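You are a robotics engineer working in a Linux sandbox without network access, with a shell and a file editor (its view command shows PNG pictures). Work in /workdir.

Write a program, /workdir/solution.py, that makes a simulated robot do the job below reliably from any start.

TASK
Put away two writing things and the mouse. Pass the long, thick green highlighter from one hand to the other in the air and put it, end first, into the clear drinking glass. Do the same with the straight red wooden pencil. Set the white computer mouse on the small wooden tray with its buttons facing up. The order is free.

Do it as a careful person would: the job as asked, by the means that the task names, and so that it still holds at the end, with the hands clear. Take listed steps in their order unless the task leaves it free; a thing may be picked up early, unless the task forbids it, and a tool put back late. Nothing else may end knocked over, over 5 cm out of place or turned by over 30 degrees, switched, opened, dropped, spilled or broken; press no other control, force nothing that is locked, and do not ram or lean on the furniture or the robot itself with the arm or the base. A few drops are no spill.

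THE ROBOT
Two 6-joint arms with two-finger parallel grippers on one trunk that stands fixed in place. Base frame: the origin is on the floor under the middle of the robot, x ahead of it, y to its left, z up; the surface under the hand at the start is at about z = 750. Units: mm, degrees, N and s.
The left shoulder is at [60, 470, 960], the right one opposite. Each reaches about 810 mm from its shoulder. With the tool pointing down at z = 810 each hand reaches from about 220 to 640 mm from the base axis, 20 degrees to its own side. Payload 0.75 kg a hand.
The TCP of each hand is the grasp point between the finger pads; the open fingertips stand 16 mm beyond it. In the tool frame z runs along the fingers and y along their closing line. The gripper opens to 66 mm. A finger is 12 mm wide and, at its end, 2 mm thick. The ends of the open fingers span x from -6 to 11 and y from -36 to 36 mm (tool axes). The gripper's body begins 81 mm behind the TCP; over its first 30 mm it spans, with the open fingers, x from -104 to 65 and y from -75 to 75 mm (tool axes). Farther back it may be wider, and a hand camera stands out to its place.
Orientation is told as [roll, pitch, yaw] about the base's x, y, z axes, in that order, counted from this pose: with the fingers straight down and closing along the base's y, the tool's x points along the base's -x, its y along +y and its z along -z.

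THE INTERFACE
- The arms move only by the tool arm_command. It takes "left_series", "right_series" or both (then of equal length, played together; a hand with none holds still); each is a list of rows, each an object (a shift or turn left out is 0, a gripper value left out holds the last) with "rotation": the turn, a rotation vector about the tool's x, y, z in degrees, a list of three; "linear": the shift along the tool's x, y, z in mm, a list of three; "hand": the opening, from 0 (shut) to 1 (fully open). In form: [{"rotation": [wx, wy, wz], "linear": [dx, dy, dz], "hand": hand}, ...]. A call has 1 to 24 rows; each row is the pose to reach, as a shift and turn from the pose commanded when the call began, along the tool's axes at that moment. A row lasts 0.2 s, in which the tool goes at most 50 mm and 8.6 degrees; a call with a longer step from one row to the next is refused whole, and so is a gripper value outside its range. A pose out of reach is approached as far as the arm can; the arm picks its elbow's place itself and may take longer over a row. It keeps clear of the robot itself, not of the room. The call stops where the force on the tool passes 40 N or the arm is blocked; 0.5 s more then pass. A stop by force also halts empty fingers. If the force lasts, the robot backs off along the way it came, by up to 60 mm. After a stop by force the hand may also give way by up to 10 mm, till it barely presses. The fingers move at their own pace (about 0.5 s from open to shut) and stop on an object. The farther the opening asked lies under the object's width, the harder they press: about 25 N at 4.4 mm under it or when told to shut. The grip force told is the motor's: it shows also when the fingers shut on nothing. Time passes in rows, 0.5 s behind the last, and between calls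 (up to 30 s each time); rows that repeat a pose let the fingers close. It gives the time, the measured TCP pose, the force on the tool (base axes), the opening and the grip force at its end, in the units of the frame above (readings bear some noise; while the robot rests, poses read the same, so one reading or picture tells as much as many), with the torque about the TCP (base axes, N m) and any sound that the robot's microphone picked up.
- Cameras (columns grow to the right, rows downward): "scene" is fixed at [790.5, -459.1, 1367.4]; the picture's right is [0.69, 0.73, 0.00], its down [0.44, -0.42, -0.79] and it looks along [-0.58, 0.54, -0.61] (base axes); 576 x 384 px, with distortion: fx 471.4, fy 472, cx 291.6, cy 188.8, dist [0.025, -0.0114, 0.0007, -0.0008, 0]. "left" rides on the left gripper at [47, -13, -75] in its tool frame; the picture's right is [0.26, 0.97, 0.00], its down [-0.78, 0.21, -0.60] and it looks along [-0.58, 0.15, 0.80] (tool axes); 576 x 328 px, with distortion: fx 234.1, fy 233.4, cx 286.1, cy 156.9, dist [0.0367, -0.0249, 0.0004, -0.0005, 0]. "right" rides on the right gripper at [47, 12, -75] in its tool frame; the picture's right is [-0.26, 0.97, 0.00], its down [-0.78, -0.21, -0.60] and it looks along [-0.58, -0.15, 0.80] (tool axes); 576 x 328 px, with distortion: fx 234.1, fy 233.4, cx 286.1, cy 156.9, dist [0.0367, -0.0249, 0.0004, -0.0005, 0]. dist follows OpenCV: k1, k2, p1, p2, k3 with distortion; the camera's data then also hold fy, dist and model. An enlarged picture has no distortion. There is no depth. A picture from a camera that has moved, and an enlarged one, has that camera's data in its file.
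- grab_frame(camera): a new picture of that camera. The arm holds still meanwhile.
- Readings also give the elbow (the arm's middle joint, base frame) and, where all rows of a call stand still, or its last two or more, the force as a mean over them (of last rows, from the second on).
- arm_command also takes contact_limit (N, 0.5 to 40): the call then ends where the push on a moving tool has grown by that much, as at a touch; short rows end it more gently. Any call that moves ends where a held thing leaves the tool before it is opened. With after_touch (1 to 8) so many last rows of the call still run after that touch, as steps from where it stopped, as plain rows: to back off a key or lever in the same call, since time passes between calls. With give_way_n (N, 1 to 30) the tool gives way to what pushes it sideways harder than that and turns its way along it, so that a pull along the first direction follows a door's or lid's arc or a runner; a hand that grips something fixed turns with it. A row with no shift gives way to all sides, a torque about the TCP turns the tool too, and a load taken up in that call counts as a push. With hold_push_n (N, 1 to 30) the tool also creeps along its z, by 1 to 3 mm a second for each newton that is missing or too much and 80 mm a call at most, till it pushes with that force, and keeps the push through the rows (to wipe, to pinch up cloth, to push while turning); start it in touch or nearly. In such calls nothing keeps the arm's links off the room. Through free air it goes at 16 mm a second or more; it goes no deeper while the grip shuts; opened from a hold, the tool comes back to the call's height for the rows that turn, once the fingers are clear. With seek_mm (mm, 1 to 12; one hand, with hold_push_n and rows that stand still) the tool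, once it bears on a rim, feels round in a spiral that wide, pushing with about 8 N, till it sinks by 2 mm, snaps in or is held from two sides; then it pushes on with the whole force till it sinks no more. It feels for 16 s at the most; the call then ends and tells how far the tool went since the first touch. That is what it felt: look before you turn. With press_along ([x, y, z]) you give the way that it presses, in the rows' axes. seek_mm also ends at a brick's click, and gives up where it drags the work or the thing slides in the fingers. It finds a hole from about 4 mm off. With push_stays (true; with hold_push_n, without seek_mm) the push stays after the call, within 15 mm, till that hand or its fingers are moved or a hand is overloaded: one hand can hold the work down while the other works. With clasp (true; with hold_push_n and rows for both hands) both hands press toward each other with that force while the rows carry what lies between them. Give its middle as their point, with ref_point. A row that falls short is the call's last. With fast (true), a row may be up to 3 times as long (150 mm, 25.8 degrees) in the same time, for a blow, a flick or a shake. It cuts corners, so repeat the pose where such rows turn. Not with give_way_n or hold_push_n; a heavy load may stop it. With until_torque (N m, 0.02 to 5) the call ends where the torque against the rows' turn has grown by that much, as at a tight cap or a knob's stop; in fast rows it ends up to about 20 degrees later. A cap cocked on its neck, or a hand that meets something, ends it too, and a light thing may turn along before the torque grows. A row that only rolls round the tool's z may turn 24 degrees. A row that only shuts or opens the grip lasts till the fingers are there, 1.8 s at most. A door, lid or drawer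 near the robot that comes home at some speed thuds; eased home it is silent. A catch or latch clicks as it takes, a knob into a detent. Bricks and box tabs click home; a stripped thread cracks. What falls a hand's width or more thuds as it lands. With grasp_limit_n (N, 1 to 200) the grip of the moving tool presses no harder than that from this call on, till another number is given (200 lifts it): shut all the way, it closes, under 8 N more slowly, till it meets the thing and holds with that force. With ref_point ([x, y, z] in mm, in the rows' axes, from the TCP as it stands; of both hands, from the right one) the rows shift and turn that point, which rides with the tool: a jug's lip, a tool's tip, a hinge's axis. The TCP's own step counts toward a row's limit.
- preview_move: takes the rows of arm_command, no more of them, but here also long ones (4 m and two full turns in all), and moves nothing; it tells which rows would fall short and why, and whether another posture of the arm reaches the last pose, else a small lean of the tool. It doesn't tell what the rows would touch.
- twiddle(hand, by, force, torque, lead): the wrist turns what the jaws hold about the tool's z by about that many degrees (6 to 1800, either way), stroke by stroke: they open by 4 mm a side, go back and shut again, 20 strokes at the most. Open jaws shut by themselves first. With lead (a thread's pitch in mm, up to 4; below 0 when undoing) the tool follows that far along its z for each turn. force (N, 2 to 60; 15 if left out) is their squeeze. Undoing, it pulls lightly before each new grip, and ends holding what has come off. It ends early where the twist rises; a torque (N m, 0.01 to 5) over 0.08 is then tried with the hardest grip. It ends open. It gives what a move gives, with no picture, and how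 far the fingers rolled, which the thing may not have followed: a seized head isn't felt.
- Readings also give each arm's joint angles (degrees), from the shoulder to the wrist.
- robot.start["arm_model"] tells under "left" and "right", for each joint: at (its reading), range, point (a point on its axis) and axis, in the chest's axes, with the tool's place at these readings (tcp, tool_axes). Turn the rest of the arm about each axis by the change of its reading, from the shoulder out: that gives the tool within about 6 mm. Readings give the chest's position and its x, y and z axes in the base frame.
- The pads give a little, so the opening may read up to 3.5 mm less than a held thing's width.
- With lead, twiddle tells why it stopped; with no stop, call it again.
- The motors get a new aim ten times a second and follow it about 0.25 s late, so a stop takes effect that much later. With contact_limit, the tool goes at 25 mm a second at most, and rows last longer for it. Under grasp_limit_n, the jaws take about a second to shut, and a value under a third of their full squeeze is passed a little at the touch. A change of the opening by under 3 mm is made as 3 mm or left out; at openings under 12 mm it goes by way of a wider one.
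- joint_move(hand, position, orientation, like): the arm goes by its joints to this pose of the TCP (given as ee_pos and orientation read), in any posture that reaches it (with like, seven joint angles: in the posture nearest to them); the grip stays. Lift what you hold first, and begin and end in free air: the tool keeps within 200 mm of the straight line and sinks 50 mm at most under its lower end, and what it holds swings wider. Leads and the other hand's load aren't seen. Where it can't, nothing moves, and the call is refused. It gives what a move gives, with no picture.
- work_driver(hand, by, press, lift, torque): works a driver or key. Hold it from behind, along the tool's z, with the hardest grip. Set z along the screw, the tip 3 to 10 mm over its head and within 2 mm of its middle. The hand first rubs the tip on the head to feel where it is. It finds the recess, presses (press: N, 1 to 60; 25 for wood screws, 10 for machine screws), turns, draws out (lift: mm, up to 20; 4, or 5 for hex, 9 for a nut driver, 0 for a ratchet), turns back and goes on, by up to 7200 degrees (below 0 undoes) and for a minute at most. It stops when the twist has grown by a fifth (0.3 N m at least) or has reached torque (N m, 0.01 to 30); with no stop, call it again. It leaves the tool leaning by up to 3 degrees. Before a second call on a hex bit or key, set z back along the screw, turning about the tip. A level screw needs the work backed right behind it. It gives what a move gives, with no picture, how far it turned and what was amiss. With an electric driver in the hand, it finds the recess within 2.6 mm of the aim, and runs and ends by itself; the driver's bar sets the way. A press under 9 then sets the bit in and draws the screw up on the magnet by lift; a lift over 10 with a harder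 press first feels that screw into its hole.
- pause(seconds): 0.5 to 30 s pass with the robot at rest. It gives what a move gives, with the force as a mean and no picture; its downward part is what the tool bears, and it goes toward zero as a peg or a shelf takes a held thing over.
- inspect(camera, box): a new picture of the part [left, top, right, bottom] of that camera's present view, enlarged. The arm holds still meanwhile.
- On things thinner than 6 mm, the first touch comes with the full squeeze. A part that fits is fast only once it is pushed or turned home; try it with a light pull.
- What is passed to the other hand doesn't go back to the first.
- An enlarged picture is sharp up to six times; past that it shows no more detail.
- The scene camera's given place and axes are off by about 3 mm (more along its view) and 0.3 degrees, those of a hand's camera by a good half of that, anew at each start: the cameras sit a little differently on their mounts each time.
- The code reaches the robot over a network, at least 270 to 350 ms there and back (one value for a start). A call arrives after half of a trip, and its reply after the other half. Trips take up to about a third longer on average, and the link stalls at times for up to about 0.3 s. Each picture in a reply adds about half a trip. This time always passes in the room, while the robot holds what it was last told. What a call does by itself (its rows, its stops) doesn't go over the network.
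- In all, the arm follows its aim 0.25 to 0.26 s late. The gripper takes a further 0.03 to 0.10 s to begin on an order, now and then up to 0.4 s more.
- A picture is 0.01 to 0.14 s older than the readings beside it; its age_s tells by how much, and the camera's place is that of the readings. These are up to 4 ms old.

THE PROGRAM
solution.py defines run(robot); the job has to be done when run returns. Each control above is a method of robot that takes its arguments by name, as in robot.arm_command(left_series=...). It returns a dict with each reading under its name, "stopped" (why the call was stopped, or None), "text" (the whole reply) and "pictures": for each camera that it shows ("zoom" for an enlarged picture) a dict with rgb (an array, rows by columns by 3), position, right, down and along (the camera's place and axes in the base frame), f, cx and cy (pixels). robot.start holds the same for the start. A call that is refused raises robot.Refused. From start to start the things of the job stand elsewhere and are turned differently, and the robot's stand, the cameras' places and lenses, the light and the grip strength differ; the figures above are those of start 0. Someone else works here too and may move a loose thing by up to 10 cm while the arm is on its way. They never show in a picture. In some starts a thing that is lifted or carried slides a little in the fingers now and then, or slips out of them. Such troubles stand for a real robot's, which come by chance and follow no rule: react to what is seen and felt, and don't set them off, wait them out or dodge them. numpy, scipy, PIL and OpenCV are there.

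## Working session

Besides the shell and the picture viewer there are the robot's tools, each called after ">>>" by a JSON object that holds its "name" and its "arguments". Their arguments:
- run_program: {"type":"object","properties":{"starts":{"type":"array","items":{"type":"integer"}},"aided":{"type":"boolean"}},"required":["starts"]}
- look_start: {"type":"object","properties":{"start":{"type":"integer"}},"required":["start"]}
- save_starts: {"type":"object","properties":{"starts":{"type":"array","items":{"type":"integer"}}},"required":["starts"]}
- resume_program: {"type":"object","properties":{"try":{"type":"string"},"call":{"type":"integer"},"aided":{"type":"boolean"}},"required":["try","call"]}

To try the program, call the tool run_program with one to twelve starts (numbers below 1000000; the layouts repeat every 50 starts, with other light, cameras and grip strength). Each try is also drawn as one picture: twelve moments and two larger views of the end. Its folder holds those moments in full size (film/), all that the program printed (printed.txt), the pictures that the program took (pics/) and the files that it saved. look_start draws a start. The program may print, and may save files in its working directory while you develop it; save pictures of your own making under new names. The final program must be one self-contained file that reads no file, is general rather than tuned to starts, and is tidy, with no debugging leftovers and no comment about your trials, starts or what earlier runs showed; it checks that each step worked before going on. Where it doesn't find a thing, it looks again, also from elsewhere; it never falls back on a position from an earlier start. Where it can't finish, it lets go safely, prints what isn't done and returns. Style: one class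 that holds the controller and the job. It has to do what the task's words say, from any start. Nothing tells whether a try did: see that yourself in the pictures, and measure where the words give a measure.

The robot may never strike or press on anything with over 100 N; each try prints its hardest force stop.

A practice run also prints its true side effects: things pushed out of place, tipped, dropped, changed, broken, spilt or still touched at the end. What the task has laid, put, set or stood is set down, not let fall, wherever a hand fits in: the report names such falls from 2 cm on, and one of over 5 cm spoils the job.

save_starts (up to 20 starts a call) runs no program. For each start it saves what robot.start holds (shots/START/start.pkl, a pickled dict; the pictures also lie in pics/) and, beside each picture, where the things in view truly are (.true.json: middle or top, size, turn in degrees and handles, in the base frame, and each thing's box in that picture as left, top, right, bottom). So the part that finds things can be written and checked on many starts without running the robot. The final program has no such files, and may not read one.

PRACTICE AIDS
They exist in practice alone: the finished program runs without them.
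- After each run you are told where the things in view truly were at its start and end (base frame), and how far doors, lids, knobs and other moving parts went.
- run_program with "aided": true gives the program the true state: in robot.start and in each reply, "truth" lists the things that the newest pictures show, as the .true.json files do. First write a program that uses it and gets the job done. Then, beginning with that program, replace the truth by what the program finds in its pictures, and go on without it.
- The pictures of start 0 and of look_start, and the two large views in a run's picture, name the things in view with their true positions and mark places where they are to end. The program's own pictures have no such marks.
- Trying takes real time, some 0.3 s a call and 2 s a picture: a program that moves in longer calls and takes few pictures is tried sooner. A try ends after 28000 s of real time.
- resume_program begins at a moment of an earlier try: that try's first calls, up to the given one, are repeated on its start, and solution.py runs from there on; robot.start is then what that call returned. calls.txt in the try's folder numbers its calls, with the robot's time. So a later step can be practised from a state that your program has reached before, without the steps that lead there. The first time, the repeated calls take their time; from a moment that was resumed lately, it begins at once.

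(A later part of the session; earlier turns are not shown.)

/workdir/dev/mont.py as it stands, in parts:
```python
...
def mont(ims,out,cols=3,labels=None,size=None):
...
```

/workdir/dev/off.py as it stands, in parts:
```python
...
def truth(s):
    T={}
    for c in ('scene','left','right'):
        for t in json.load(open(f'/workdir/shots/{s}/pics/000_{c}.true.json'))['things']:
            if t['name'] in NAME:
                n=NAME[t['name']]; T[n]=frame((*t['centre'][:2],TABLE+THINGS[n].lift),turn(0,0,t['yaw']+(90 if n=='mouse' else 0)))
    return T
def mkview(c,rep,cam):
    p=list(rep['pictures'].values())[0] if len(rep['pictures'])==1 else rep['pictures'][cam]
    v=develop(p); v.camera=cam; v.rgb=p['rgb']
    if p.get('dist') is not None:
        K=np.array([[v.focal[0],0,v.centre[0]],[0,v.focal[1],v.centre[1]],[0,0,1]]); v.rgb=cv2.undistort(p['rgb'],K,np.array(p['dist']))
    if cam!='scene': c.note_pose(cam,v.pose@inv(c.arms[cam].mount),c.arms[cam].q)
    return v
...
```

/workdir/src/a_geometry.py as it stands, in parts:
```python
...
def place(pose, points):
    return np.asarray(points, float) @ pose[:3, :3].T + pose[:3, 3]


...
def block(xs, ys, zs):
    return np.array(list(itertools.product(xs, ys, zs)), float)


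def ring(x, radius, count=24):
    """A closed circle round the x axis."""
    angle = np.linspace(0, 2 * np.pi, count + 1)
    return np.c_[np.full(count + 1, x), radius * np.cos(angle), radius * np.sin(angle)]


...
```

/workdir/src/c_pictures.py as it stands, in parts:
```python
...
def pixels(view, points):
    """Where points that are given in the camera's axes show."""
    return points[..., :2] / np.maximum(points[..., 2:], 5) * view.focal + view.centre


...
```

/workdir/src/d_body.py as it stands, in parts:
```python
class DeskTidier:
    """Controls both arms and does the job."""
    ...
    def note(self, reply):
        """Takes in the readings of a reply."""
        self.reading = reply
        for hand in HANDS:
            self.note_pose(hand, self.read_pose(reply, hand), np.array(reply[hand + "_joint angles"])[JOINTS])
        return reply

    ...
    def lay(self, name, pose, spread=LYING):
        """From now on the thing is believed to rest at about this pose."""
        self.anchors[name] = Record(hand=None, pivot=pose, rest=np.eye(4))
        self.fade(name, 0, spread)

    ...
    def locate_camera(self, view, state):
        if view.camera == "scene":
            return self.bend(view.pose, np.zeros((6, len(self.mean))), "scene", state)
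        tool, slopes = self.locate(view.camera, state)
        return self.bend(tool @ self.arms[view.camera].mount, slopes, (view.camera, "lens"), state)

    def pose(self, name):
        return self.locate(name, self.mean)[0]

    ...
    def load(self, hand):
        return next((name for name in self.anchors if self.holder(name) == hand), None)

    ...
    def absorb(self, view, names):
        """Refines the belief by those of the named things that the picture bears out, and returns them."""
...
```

```bash
cd /workdir && cat dev/mont.py; cat dev/off.py; ls runs/008_start2/pics | head -20; python3 -c "
import pickle
for s in range(30):
    d=pickle.load(open(f'shots/{s}/start.pkl','rb')); p=d['pictures']['scene']; print(s,[round(x) for x in p['position']],[round(x,2) for x in p['along']], d['chest position'])
"
```

```text
import sys, cv2, numpy as np, os
def mont(ims,out,cols=3,labels=None,size=None):
    W=max(i.shape[1] for i in ims); H=max(i.shape[0] for i in ims)
    if size: W,H=size
    rows=(len(ims)+cols-1)//cols
    M=np.zeros((rows*H,cols*W,3),np.uint8)
    for k,i in enumerate(ims):
        if i.ndim==2: i=cv2.cvtColor(i,cv2.COLOR_GRAY2BGR)
        if size:
            s=min(W/i.shape[1],H/i.shape[0]); i=cv2.resize(i,(int(i.shape[1]*s),int(i.shape[0]*s)),interpolation=cv2.INTER_AREA)
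        i=i.copy()
        if labels: cv2.putText(i,str(labels[k]),(4,16),0,0.5,(0,255,255),1)
        M[k//cols*H:k//cols*H+i.shape[0],k%cols*W:k%cols*W+i.shape[1]]=i
    cv2.imwrite(out,M)
if __name__=='__main__':
    fs=sys.argv[3:]
    mont([cv2.imread(f) for f in fs],sys.argv[1],int(sys.argv[2]),[os.path.basename(f) for f in fs])
import sys,json,pickle,time; sys.path.insert(0,'/workdir/dev')
src=''.join(open(f'/workdir/src/{n}.py').read() for n in('a_geometry','b_shapes','c_pictures','d_body','e_moving','f_seeing','g_job')); exec(compile(src,'/workdir/dev/_src.py','exec')); open('/workdir/dev/_src.py','w').write(src)
from mont import mont
np.set_printoptions(suppress=True,precision=2,linewidth=200)
NAME={'highlighter':'highlighter','pencil':'pencil','drinking glass':'glass','computer mouse':'mouse','wooden tray':'tray'}
def truth(s):
    T={}
    for c in ('scene','left','right'):
        for t in json.load(open(f'/workdir/shots/{s}/pics/000_{c}.true.json'))['things']:
            if t['name'] in NAME:
                n=NAME[t['name']]; T[n]=frame((*t['centre'][:2],TABLE+THINGS[n].lift),turn(0,0,t['yaw']+(90 if n=='mouse' else 0)))
    return T
def mkview(c,rep,cam):
    p=list(rep['pictures'].values())[0] if len(rep['pictures'])==1 else rep['pictures'][cam]
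    v=develop(p); v.camera=cam; v.rgb=p['rgb']
    if p.get('dist') is not None:
        K=np.array([[v.focal[0],0,v.centre[0]],[0,v.focal[1],v.centre[1]],[0,0,1]]); v.rgb=cv2.undistort(p['rgb'],K,np.array(p['dist']))
    if cam!='scene': c.note_pose(cam,v.pose@inv(c.arms[cam].mount),c.arms[cam].q)
    return v
def draw(v,fit):
    im=v.rgb[:,:,::-1].copy()
    for e in fit.edges:
        for u,q in zip(e.where,e.quality): cv2.circle(im,(int(u[0]*8),int(u[1]*8)),6,(255,255,0) if q>.3 else (0,0,255),-1,cv2.LINE_AA,3)
    return im
000_left.json
000_left.png
000_right.json
000_right.png
000_scene.json
000_scene.png
003_scene.json
003_scene.png
004_zoom.json
004_zoom.png
005_zoom.json
005_zoom.png
006_zoom.json
006_zoom.png
007_zoom.json
007_zoom.png
008_zoom.json
008_zoom.png
009_zoom.json
009_zoom.png
0 [790, -459, 1367] [np.float64(-0.58), np.float64(0.54), np.float64(-0.61)] [0.0, 0.0, 959.9]
1 [959, -612, 1706] [np.float64(-0.55), np.float64(0.47), np.float64(-0.69)] [-0.1, -0.0, 960.0]
2 [-232, 521, 1356] [np.float64(0.63), np.float64(-0.61), np.float64(-0.49)] [0.1, -0.0, 960.1]
3 [745, 306, 1581] [np.float64(-0.42), np.float64(-0.37), np.float64(-0.83)] [0.1, -0.0, 960.0]
4 [858, -140, 1497] [np.float64(-0.64), np.float64(0.18), np.float64(-0.75)] [-0.1, 0.0, 960.1]
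5 [794, -199, 1657] [np.float64(-0.52), np.float64(0.18), np.float64(-0.83)] [-0.1, 0.0, 959.9]
6 [841, 497, 1347] [np.float64(-0.61), np.float64(-0.56), np.float64(-0.56)] [0.1, 0.1, 959.9]
7 [829, 860, 1557] [np.float64(-0.41), np.float64(-0.71), np.float64(-0.57)] [-0.0, -0.0, 959.9]
8 [604, -383, 1648] [np.float64(-0.34), np.float64(0.4), np.float64(-0.85)] [-0.1, 0.0, 959.8]
9 [735, -718, 1868] [np.float64(-0.29), np.float64(0.51), np.float64(-0.81)] [0.0, 0.2, 959.9]
10 [943, -70, 1551] [np.float64(-0.64), np.float64(0.09), np.float64(-0.76)] [-0.2, -0.1, 960.2]
11 [683, -362, 1619] [np.float64(-0.4), np.float64(0.37), np.float64(-0.84)] [0.2, 0.1, 960.0]
12 [757, 424, 1529] [np.float64(-0.49), np.float64(-0.46), np.float64(-0.74)] [0.1, -0.1, 959.9]
13 [956, -68, 1475] [np.float64(-0.71), np.float64(0.2), np.float64(-0.67)] [0.1, -0.0, 959.9]
14 [773, -478, 1394] [np.float64(-0.53), np.float64(0.56), np.float64(-0.64)] [0.0, -0.1, 959.9]
15 [831, -344, 1570] [np.float64(-0.54), np.float64(0.34), np.float64(-0.77)] [0.0, 0.1, 959.9]
16 [914, -257, 1418] [np.float64(-0.73), np.float64(0.25), np.float64(-0.63)] [-0.0, -0.1, 959.9]
17 [855, 766, 1755] [np.float64(-0.45), np.float64(-0.57), np.float64(-0.69)] [0.1, 0.1, 960.0]
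18 [791, 450, 1464] [np.float64(-0.56), np.float64(-0.49), np.float64(-0.67)] [-0.0, 0.1, 960.0]
19 [869, 436, 1447] [np.float64(-0.59), np.float64(-0.5), np.float64(-0.63)] [-0.1, 0.0, 960.0]
20 [925, -158, 1559] [np.float64(-0.64), np.float64(0.16), np.float64(-0.75)] [-0.1, 0.0, 959.9]
21 [866, -364, 1497] [np.float64(-0.59), np.float64(0.36), np.float64(-0.72)] [0.2, -0.0, 960.1]
22 [512, -692, 1368] [np.float64(-0.21), np.float64(0.77), np.float64(-0.6)] [0.0, -0.0, 959.8]
23 [919, -422, 1493] [np.float64(-0.57), np.float64(0.41), np.float64(-0.71)] [-0.0, 0.1, 959.9]
24 [623, -333, 1593] [np.float64(-0.43), np.float64(0.39), np.float64(-0.81)] [0.0, 0.2, 959.9]
25 [732, -382, 1618] [np.float64(-0.47), np.float64(0.31), np.float64(-0.83)] [0.1, 0.2, 960.1]
26 [798, -287, 1617] [np.float64(-0.47), np.float64(0.27), np.float64(-0.84)] [0.0, -0.1, 960.1]
27 [836, -338, 1437] [np.float64(-0.59), np.float64(0.42), np.float64(-0.68)] [-0.2, -0.0, 960.0]
28 [750, 193, 1662] [np.float64(-0.51), np.float64(-0.25), np.float64(-0.82)] [0.1, -0.1, 960.1]
29 [696, 581, 1387] [np.float64(-0.45), np.float64(-0.67), np.float64(-0.6)] [0.1, 0.1, 959.9]
```

```bash
cd /workdir && python3 - <<'E'
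import json,collections,pickle
import numpy as np
D=collections.defaultdict(list)
for s in range(30):
    seen={}
    for c in ('scene','left','right'):
        for t in json.load(open(f'shots/{s}/pics/000_{c}.true.json'))['things']:
            seen[(t['name'],round(t.get('centre',t.get('top',[0]))[0]))]=t
    for k,t in seen.items(): D[k[0]].append(t)
for n,L in D.items():
    c=np.array([t['centre'] for t in L if 'centre' in t]); 
    print(n,len(L),c.min(0),c.max(0),L[0].get('size'),[k for k in L[0] if k not in('name','centre','size','yaw','box')])
d=pickle.load(open('shots/0/start.pkl','rb')); print(d['arm_model']['left']['range'])
E
python3 dev/mont.py /tmp/m.png 2 runs/008_start18/pics/0{25,27,32}_right.png runs/008_start9/pics/031_right.png
```

```text
highlighter 30 [346.  36. 758.] [535. 371. 758.] [122.0, 17.0, 17.0] ['tilt', 'foot_top_z']
drinking glass 30 [ 393. -292.  796.] [569.   6. 796.] [80.0, 78.0, 92.0] ['tilt', 'foot_top_z']
pencil 30 [249.  31. 754.] [441. 308. 754.] [172.0, 8.0, 8.0] ['tilt', 'foot_top_z']
computer mouse 30 [ 266. -151.  761.] [512. 113. 761.] [58.0, 112.0, 21.0] ['tilt', 'foot_top_z']
wooden tray 30 [ 263. -312.  756.] [481. -72. 756.] [120.0, 80.0, 12.0] ['tilt', 'foot_top_z']
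menu mouse button 30 [ 258. -180.  761.] [477. 103. 761.] None ['handles', 'moves', 'axis', 'now', 'shut_open']
scroll wheel 17 [ 273. -131.  763.] [427.  96. 763.] None ['moves', 'axis', 'pivot', 'now', 'shut_open']
main mouse button 30 [ 264. -186.  761.] [491. 104. 761.] None ['handles', 'moves', 'axis', 'now', 'shut_open']
cassette 26 [515. 100. 756.] [615. 200. 756.] [100.0, 64.0, 12.0] ['tilt', 'foot_top_z']
patch lead plug 27 [481. 207. 755.] [581. 307. 755.] [10.0, 10.0, 36.0] ['tilt', 'foot_top_z']
recorder stop key 25 [555. 226. 806.] [655. 326. 806.] None ['handles', 'moves', 'axis', 'now', 'shut_open']
recorder forward key 25 [555. 253. 806.] [655. 353. 806.] None ['handles', 'moves', 'axis', 'now', 'shut_open']
recorder rewind key 23 [555. 280. 806.] [655. 380. 806.] None ['handles', 'moves', 'axis', 'now', 'shut_open']
recorder play key 20 [555. 307. 806.] [655. 407. 806.] None ['handles', 'moves', 'axis', 'now', 'shut_open']
sponge 15 [ 540. -300.  766.] [ 640. -200.  766.] None ['corners', 'top_z']
rechargeable battery 3 [700. -90. 757.] [700.  20. 757.] [14.0, 50.0, 15.0] ['tilt', 'foot_top_z']
patch lead 18 [493. 329. 753.] [593. 429. 753.] None ['corners', 'top_z']
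recorder record key 14 [555. 334. 806.] [655. 434. 806.] None ['handles', 'moves', 'axis', 'now', 'shut_open']
recorder lid 3 [677. 280. 808.] [677. 380. 808.] None ['handles', 'moves', 'axis', 'pivot', 'now', 'shut_open']
microphone plug 3 [676. 125. 756.] [676. 175. 756.] [13.0, 13.0, 32.0] ['tilt', 'foot_top_z']
[[-175.0, 175.0], [-104.0, 70.0], [0.0, 0.0], [2.0, 178.0], [-175.0, 175.0], [-105.0, 126.0], [-175.0, 175.0]][ WARN:0@0.006] global loadsave.cpp:275 findDecoder imread_('runs/008_start18/pics/025_right.png'): can't open/read file: check file path/integrity
[ WARN:0@0.006] global loadsave.cpp:275 findDecoder imread_('runs/008_start18/pics/027_right.png'): can't open/read file: check file path/integrity
[ WARN:0@0.006] global loadsave.cpp:275 findDecoder imread_('runs/008_start18/pics/032_right.png'): can't open/read file: check file path/integrity
[ WARN:0@0.006] global loadsave.cpp:275 findDecoder imread_('runs/008_start9/pics/031_right.png'): can't open/read file: check file path/integrity
Traceback (most recent call last):
  File "/workdir/dev/mont.py", line 17, in <module>
    mont([cv2.imread(f) for f in fs],sys.argv[1],int(sys.argv[2]),[os.path.basename(f) for f in fs])
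    ~~~~^^^^^^^^^^^^^^^^^^^^^^^^^^^^^^^^^^^^^^^^^^^^^^^^^^^^^^^^^^^^^^^^^^^^^^^^^^^^^^^^^^^^^^^^^^^^
  File "/workdir/dev/mont.py", line 3, in mont
    W=max(i.shape[1] for i in ims); H=max(i.shape[0] for i in ims)
  File "/workdir/dev/mont.py", line 3, in <genexpr>
    W=max(i.shape[1] for i in ims); H=max(i.shape[0] for i in ims)
          ^^^^^^^
AttributeError: 'NoneType' object has no attribute 'shape'
```

View /tmp/m.png

```text
The path /tmp/m.png does not exist. Please provide a valid path.
```

```bash
cd /workdir && ls runs/008_start18/pics | tr '\n' ' '; python3 dev/mont.py /tmp/m.png 2 runs/008_start18/fit_0{25,27,32}.jpg runs/008_start9/fit_031.jpg; python3 - <<'E'
import json
import numpy as np
for s in range(30):
    T={}
    for c in ('scene','left','right'):
        for t in json.load(open(f'/workdir/shots/{s}/pics/000_{c}.true.json'))['things']: T[t['name']]=t
    out=[]
    for a in ('highlighter','pencil','computer mouse','wooden tray','drinking glass'):
        ds=[(np.hypot(*(np.array(T[a]['centre'][:2])-t['centre'][:2])),n) for n,t in T.items() if 'centre' in t and n not in('highlighter','pencil','computer mouse','wooden tray','drinking glass') and 'mouse' not in n and 'wheel' not in n]
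        if ds: d,n=min(ds); out.append('%s %d %s'%(a[:4],d,n[:8]))
    print(s,' | '.join(out))
print(T.get('sponge'))
E
```

```text
000_left.json 000_left.png 000_right.json 000_right.png 000_scene.json 000_scene.png 003_scene.json 003_scene.png 004_zoom.json 004_zoom.png 005_zoom.json 005_zoom.png 006_zoom.json 006_zoom.png 007_zoom.json 007_zoom.png 008_zoom.json 008_zoom.png 011_left.json 011_left.png 013_left.json 013_left.png 016_left.json 016_left.png 020_left.json 020_left.png 024_left.json 024_left.png 027_left.json 027_left.png 031_right.json 031_right.png 033_right.json 033_right.png 036_right.json 036_right.png 040_right.json 040_right.png 044_right.json 044_right.png 047_right.json 047_right.png 049_zoom.json 049_zoom.png 050_zoom.json 050_zoom.png 051_zoom.json 051_zoom.png 053_zoom.json 053_zoom.png 054_zoom.json 054_zoom.png 0 high 95 cassette | penc 219 cassette | comp 305 cassette | wood 401 cassette | drin 210 cassette
1 high 189 patch le | penc 196 cassette | comp 240 cassette | wood 222 sponge | drin 232 sponge
2 high 130 patch le | penc 234 cassette | comp 157 cassette | wood 249 sponge | drin 181 sponge
3 high 70 patch le | penc 178 cassette | comp 301 cassette | wood 222 sponge | drin 151 cassette
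4 high 100 cassette | penc 154 patch le | comp 297 cassette | wood 276 sponge | drin 169 sponge
5 high 136 cassette | penc 220 patch le | comp 271 cassette | wood 152 sponge | drin 207 sponge
6 
7 high 109 patch le | penc 210 patch le | comp 299 cassette | wood 431 cassette | drin 162 cassette
8 high 53 patch le | penc 204 patch le | comp 258 sponge | wood 289 sponge | drin 214 cassette
9 high 64 patch le | penc 153 patch le | comp 227 cassette | wood 412 cassette | drin 400 cassette
10 high 61 patch le | penc 245 patch le | comp 217 cassette | wood 366 cassette | drin 251 cassette
11 high 107 patch le | penc 252 patch le | comp 244 cassette | wood 461 cassette | drin 387 cassette
12 high 103 patch le | penc 222 cassette | comp 269 cassette | wood 262 sponge | drin 117 sponge
13 high 87 patch le | penc 201 patch le | comp 270 patch le | wood 475 patch le | drin 313 patch le
14 high 80 patch le | penc 189 cassette | comp 190 cassette | wood 245 sponge | drin 103 sponge
15 high 89 patch le | penc 230 patch le | comp 294 cassette | wood 424 cassette | drin 173 cassette
16 high 125 cassette | penc 247 patch le | comp 333 cassette | wood 371 cassette | drin 217 cassette
17 high 129 patch le | penc 251 patch le | comp 188 cassette | wood 349 cassette | drin 394 cassette
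18 high 63 patch le | penc 260 cassette | comp 391 cassette | wood 472 cassette | drin 338 cassette
19 high 478 sponge | penc 575 sponge | comp 382 sponge | wood 260 sponge | drin 138 sponge
20 high 86 patch le | penc 255 patch le | comp 256 cassette | wood 463 cassette | drin 226 cassette
21 high 173 patch le | penc 221 patch le | comp 319 cassette | wood 140 sponge | drin 165 cassette
22 high 125 cassette | penc 170 patch le | comp 263 cassette | wood 432 cassette | drin 186 cassette
23 high 94 patch le | penc 198 patch le | comp 237 cassette | wood 427 cassette | drin 269 cassette
24 high 127 patch le | penc 232 patch le | comp 304 cassette | wood 288 sponge | drin 158 cassette
25 high 121 cassette | penc 187 patch le | comp 185 cassette | wood 255 sponge | drin 195 sponge
26 high 119 patch le | penc 205 cassette | comp 311 sponge | wood 226 sponge | drin 214 sponge
27 high 128 cassette | penc 204 patch le | comp 267 cassette | wood 400 cassette | drin 322 cassette
28 high 143 cassette | penc 231 patch le | comp 301 sponge | wood 284 sponge | drin 104 sponge
29 high 316 sponge | penc 447 sponge | comp 364 sponge | wood 202 sponge | drin 243 sponge
{'name': 'sponge', 'centre': [640.0, -200.0, 766.0], 'corners': [[677.0, -239.0, 753.0], [662.0, -151.0, 753.0], [603.0, -161.0, 753.0], [618.0, -249.0, 767.0]], 'top_z': 782.0, 'box': [265, 171, 315, 211]}
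```

View /tmp/m.png

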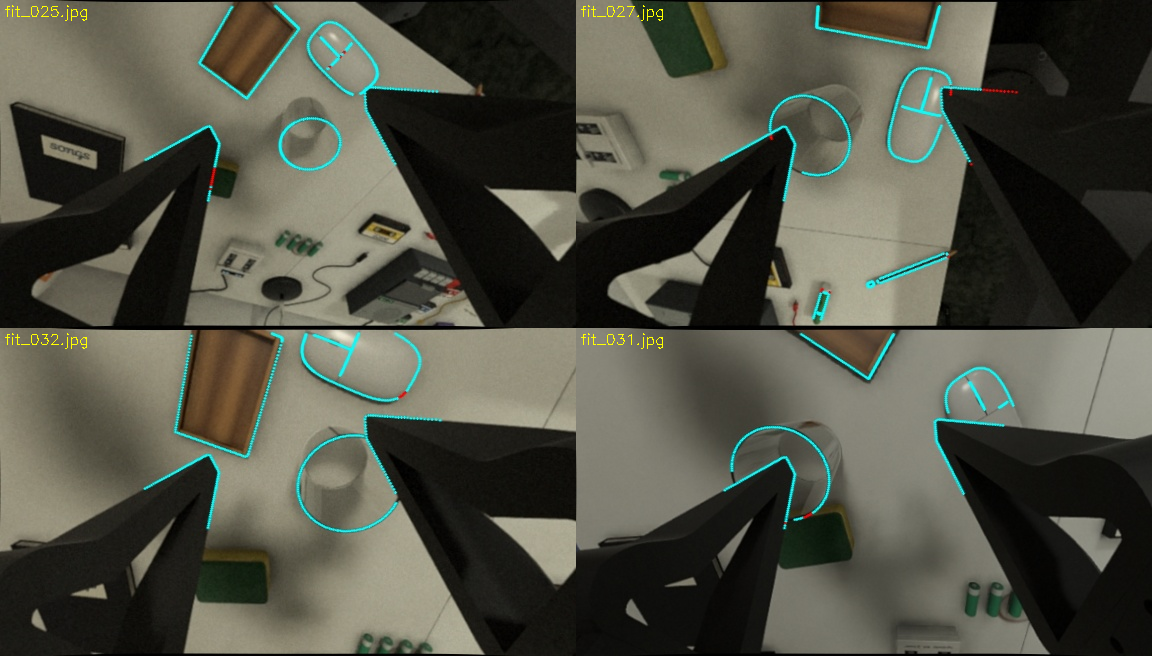

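```bash
cd /workdir && cat > dev/g1.py <<'E'
from off import *
def load(fn):
    p=json.load(open(fn+'.json')); p['rgb']=cv2.imread(fn+'.png')[:,:,::-1].copy(); return p
S=18
st=pickle.load(open(f'/workdir/shots/{S}/start.pkl','rb'))
ims=[]
for fn,name in (('040_right','glass'),('040_right','tray'),('036_right','glass'),('036_right','tray')):
    c=DeskTidier(Record(start=st)); p=load(f'/workdir/runs/008_start{S}/pics/{fn}')
    log=pickle.load(open(f'/workdir/runs/008_start{S}/log.pkl','rb'))
    n={'040_right':31,'036_right':28}[fn]; c.note(log[n][2])
    T=truth(S)
    for k in T: c.lay(k,T[k],[.3,.3,.1,.1,.1,1 if k!='mouse' else 3])
    del c.anchors['mouse'],c.anchors['pencil'],c.anchors['highlighter']
    v=mkview(c,{'pictures':{'right':p}},'right'); print(c.absorb(v,['glass','tray','right']))
    cam=c.locate_camera(v,c.mean)[0]; P=inv(cam)@c.pose(name)
    if name=='glass': curves=[ring(z,r,16)[:,[1,2,0]] for z,r in((0,30),(12,28),(92,39))]
    else: curves=[block((-56,56),(-36,36),[z]) for z in (4,12)]
    m=pixels(v,place(P,(0,0,40 if name=='glass' else 0))); K=4; x0,y0=(m-[75,75]).clip(0).astype(int)
    im=cv2.resize(v.rgb[y0:y0+150,x0:x0+150,::-1],None,fx=K,fy=K,interpolation=cv2.INTER_CUBIC); im=cv2.convertScaleAbs(im,alpha=1.5)
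    for cu,col in zip(curves,((0,0,255),(0,255,0),(255,0,0))):
        for u in pixels(v,place(P,cu)): cv2.circle(im,tuple(((u-[x0,y0]+.5)*K).astype(int).tolist()),2,col,-1)
    ims.append(im)
mont(ims,'/tmp/m.png',2)
E
python3 dev/g1.py
```

```text
['glass', 'tray', 'right']
['glass', 'tray', 'right']
['glass', 'tray', 'right']
['glass', 'tray', 'right']
```

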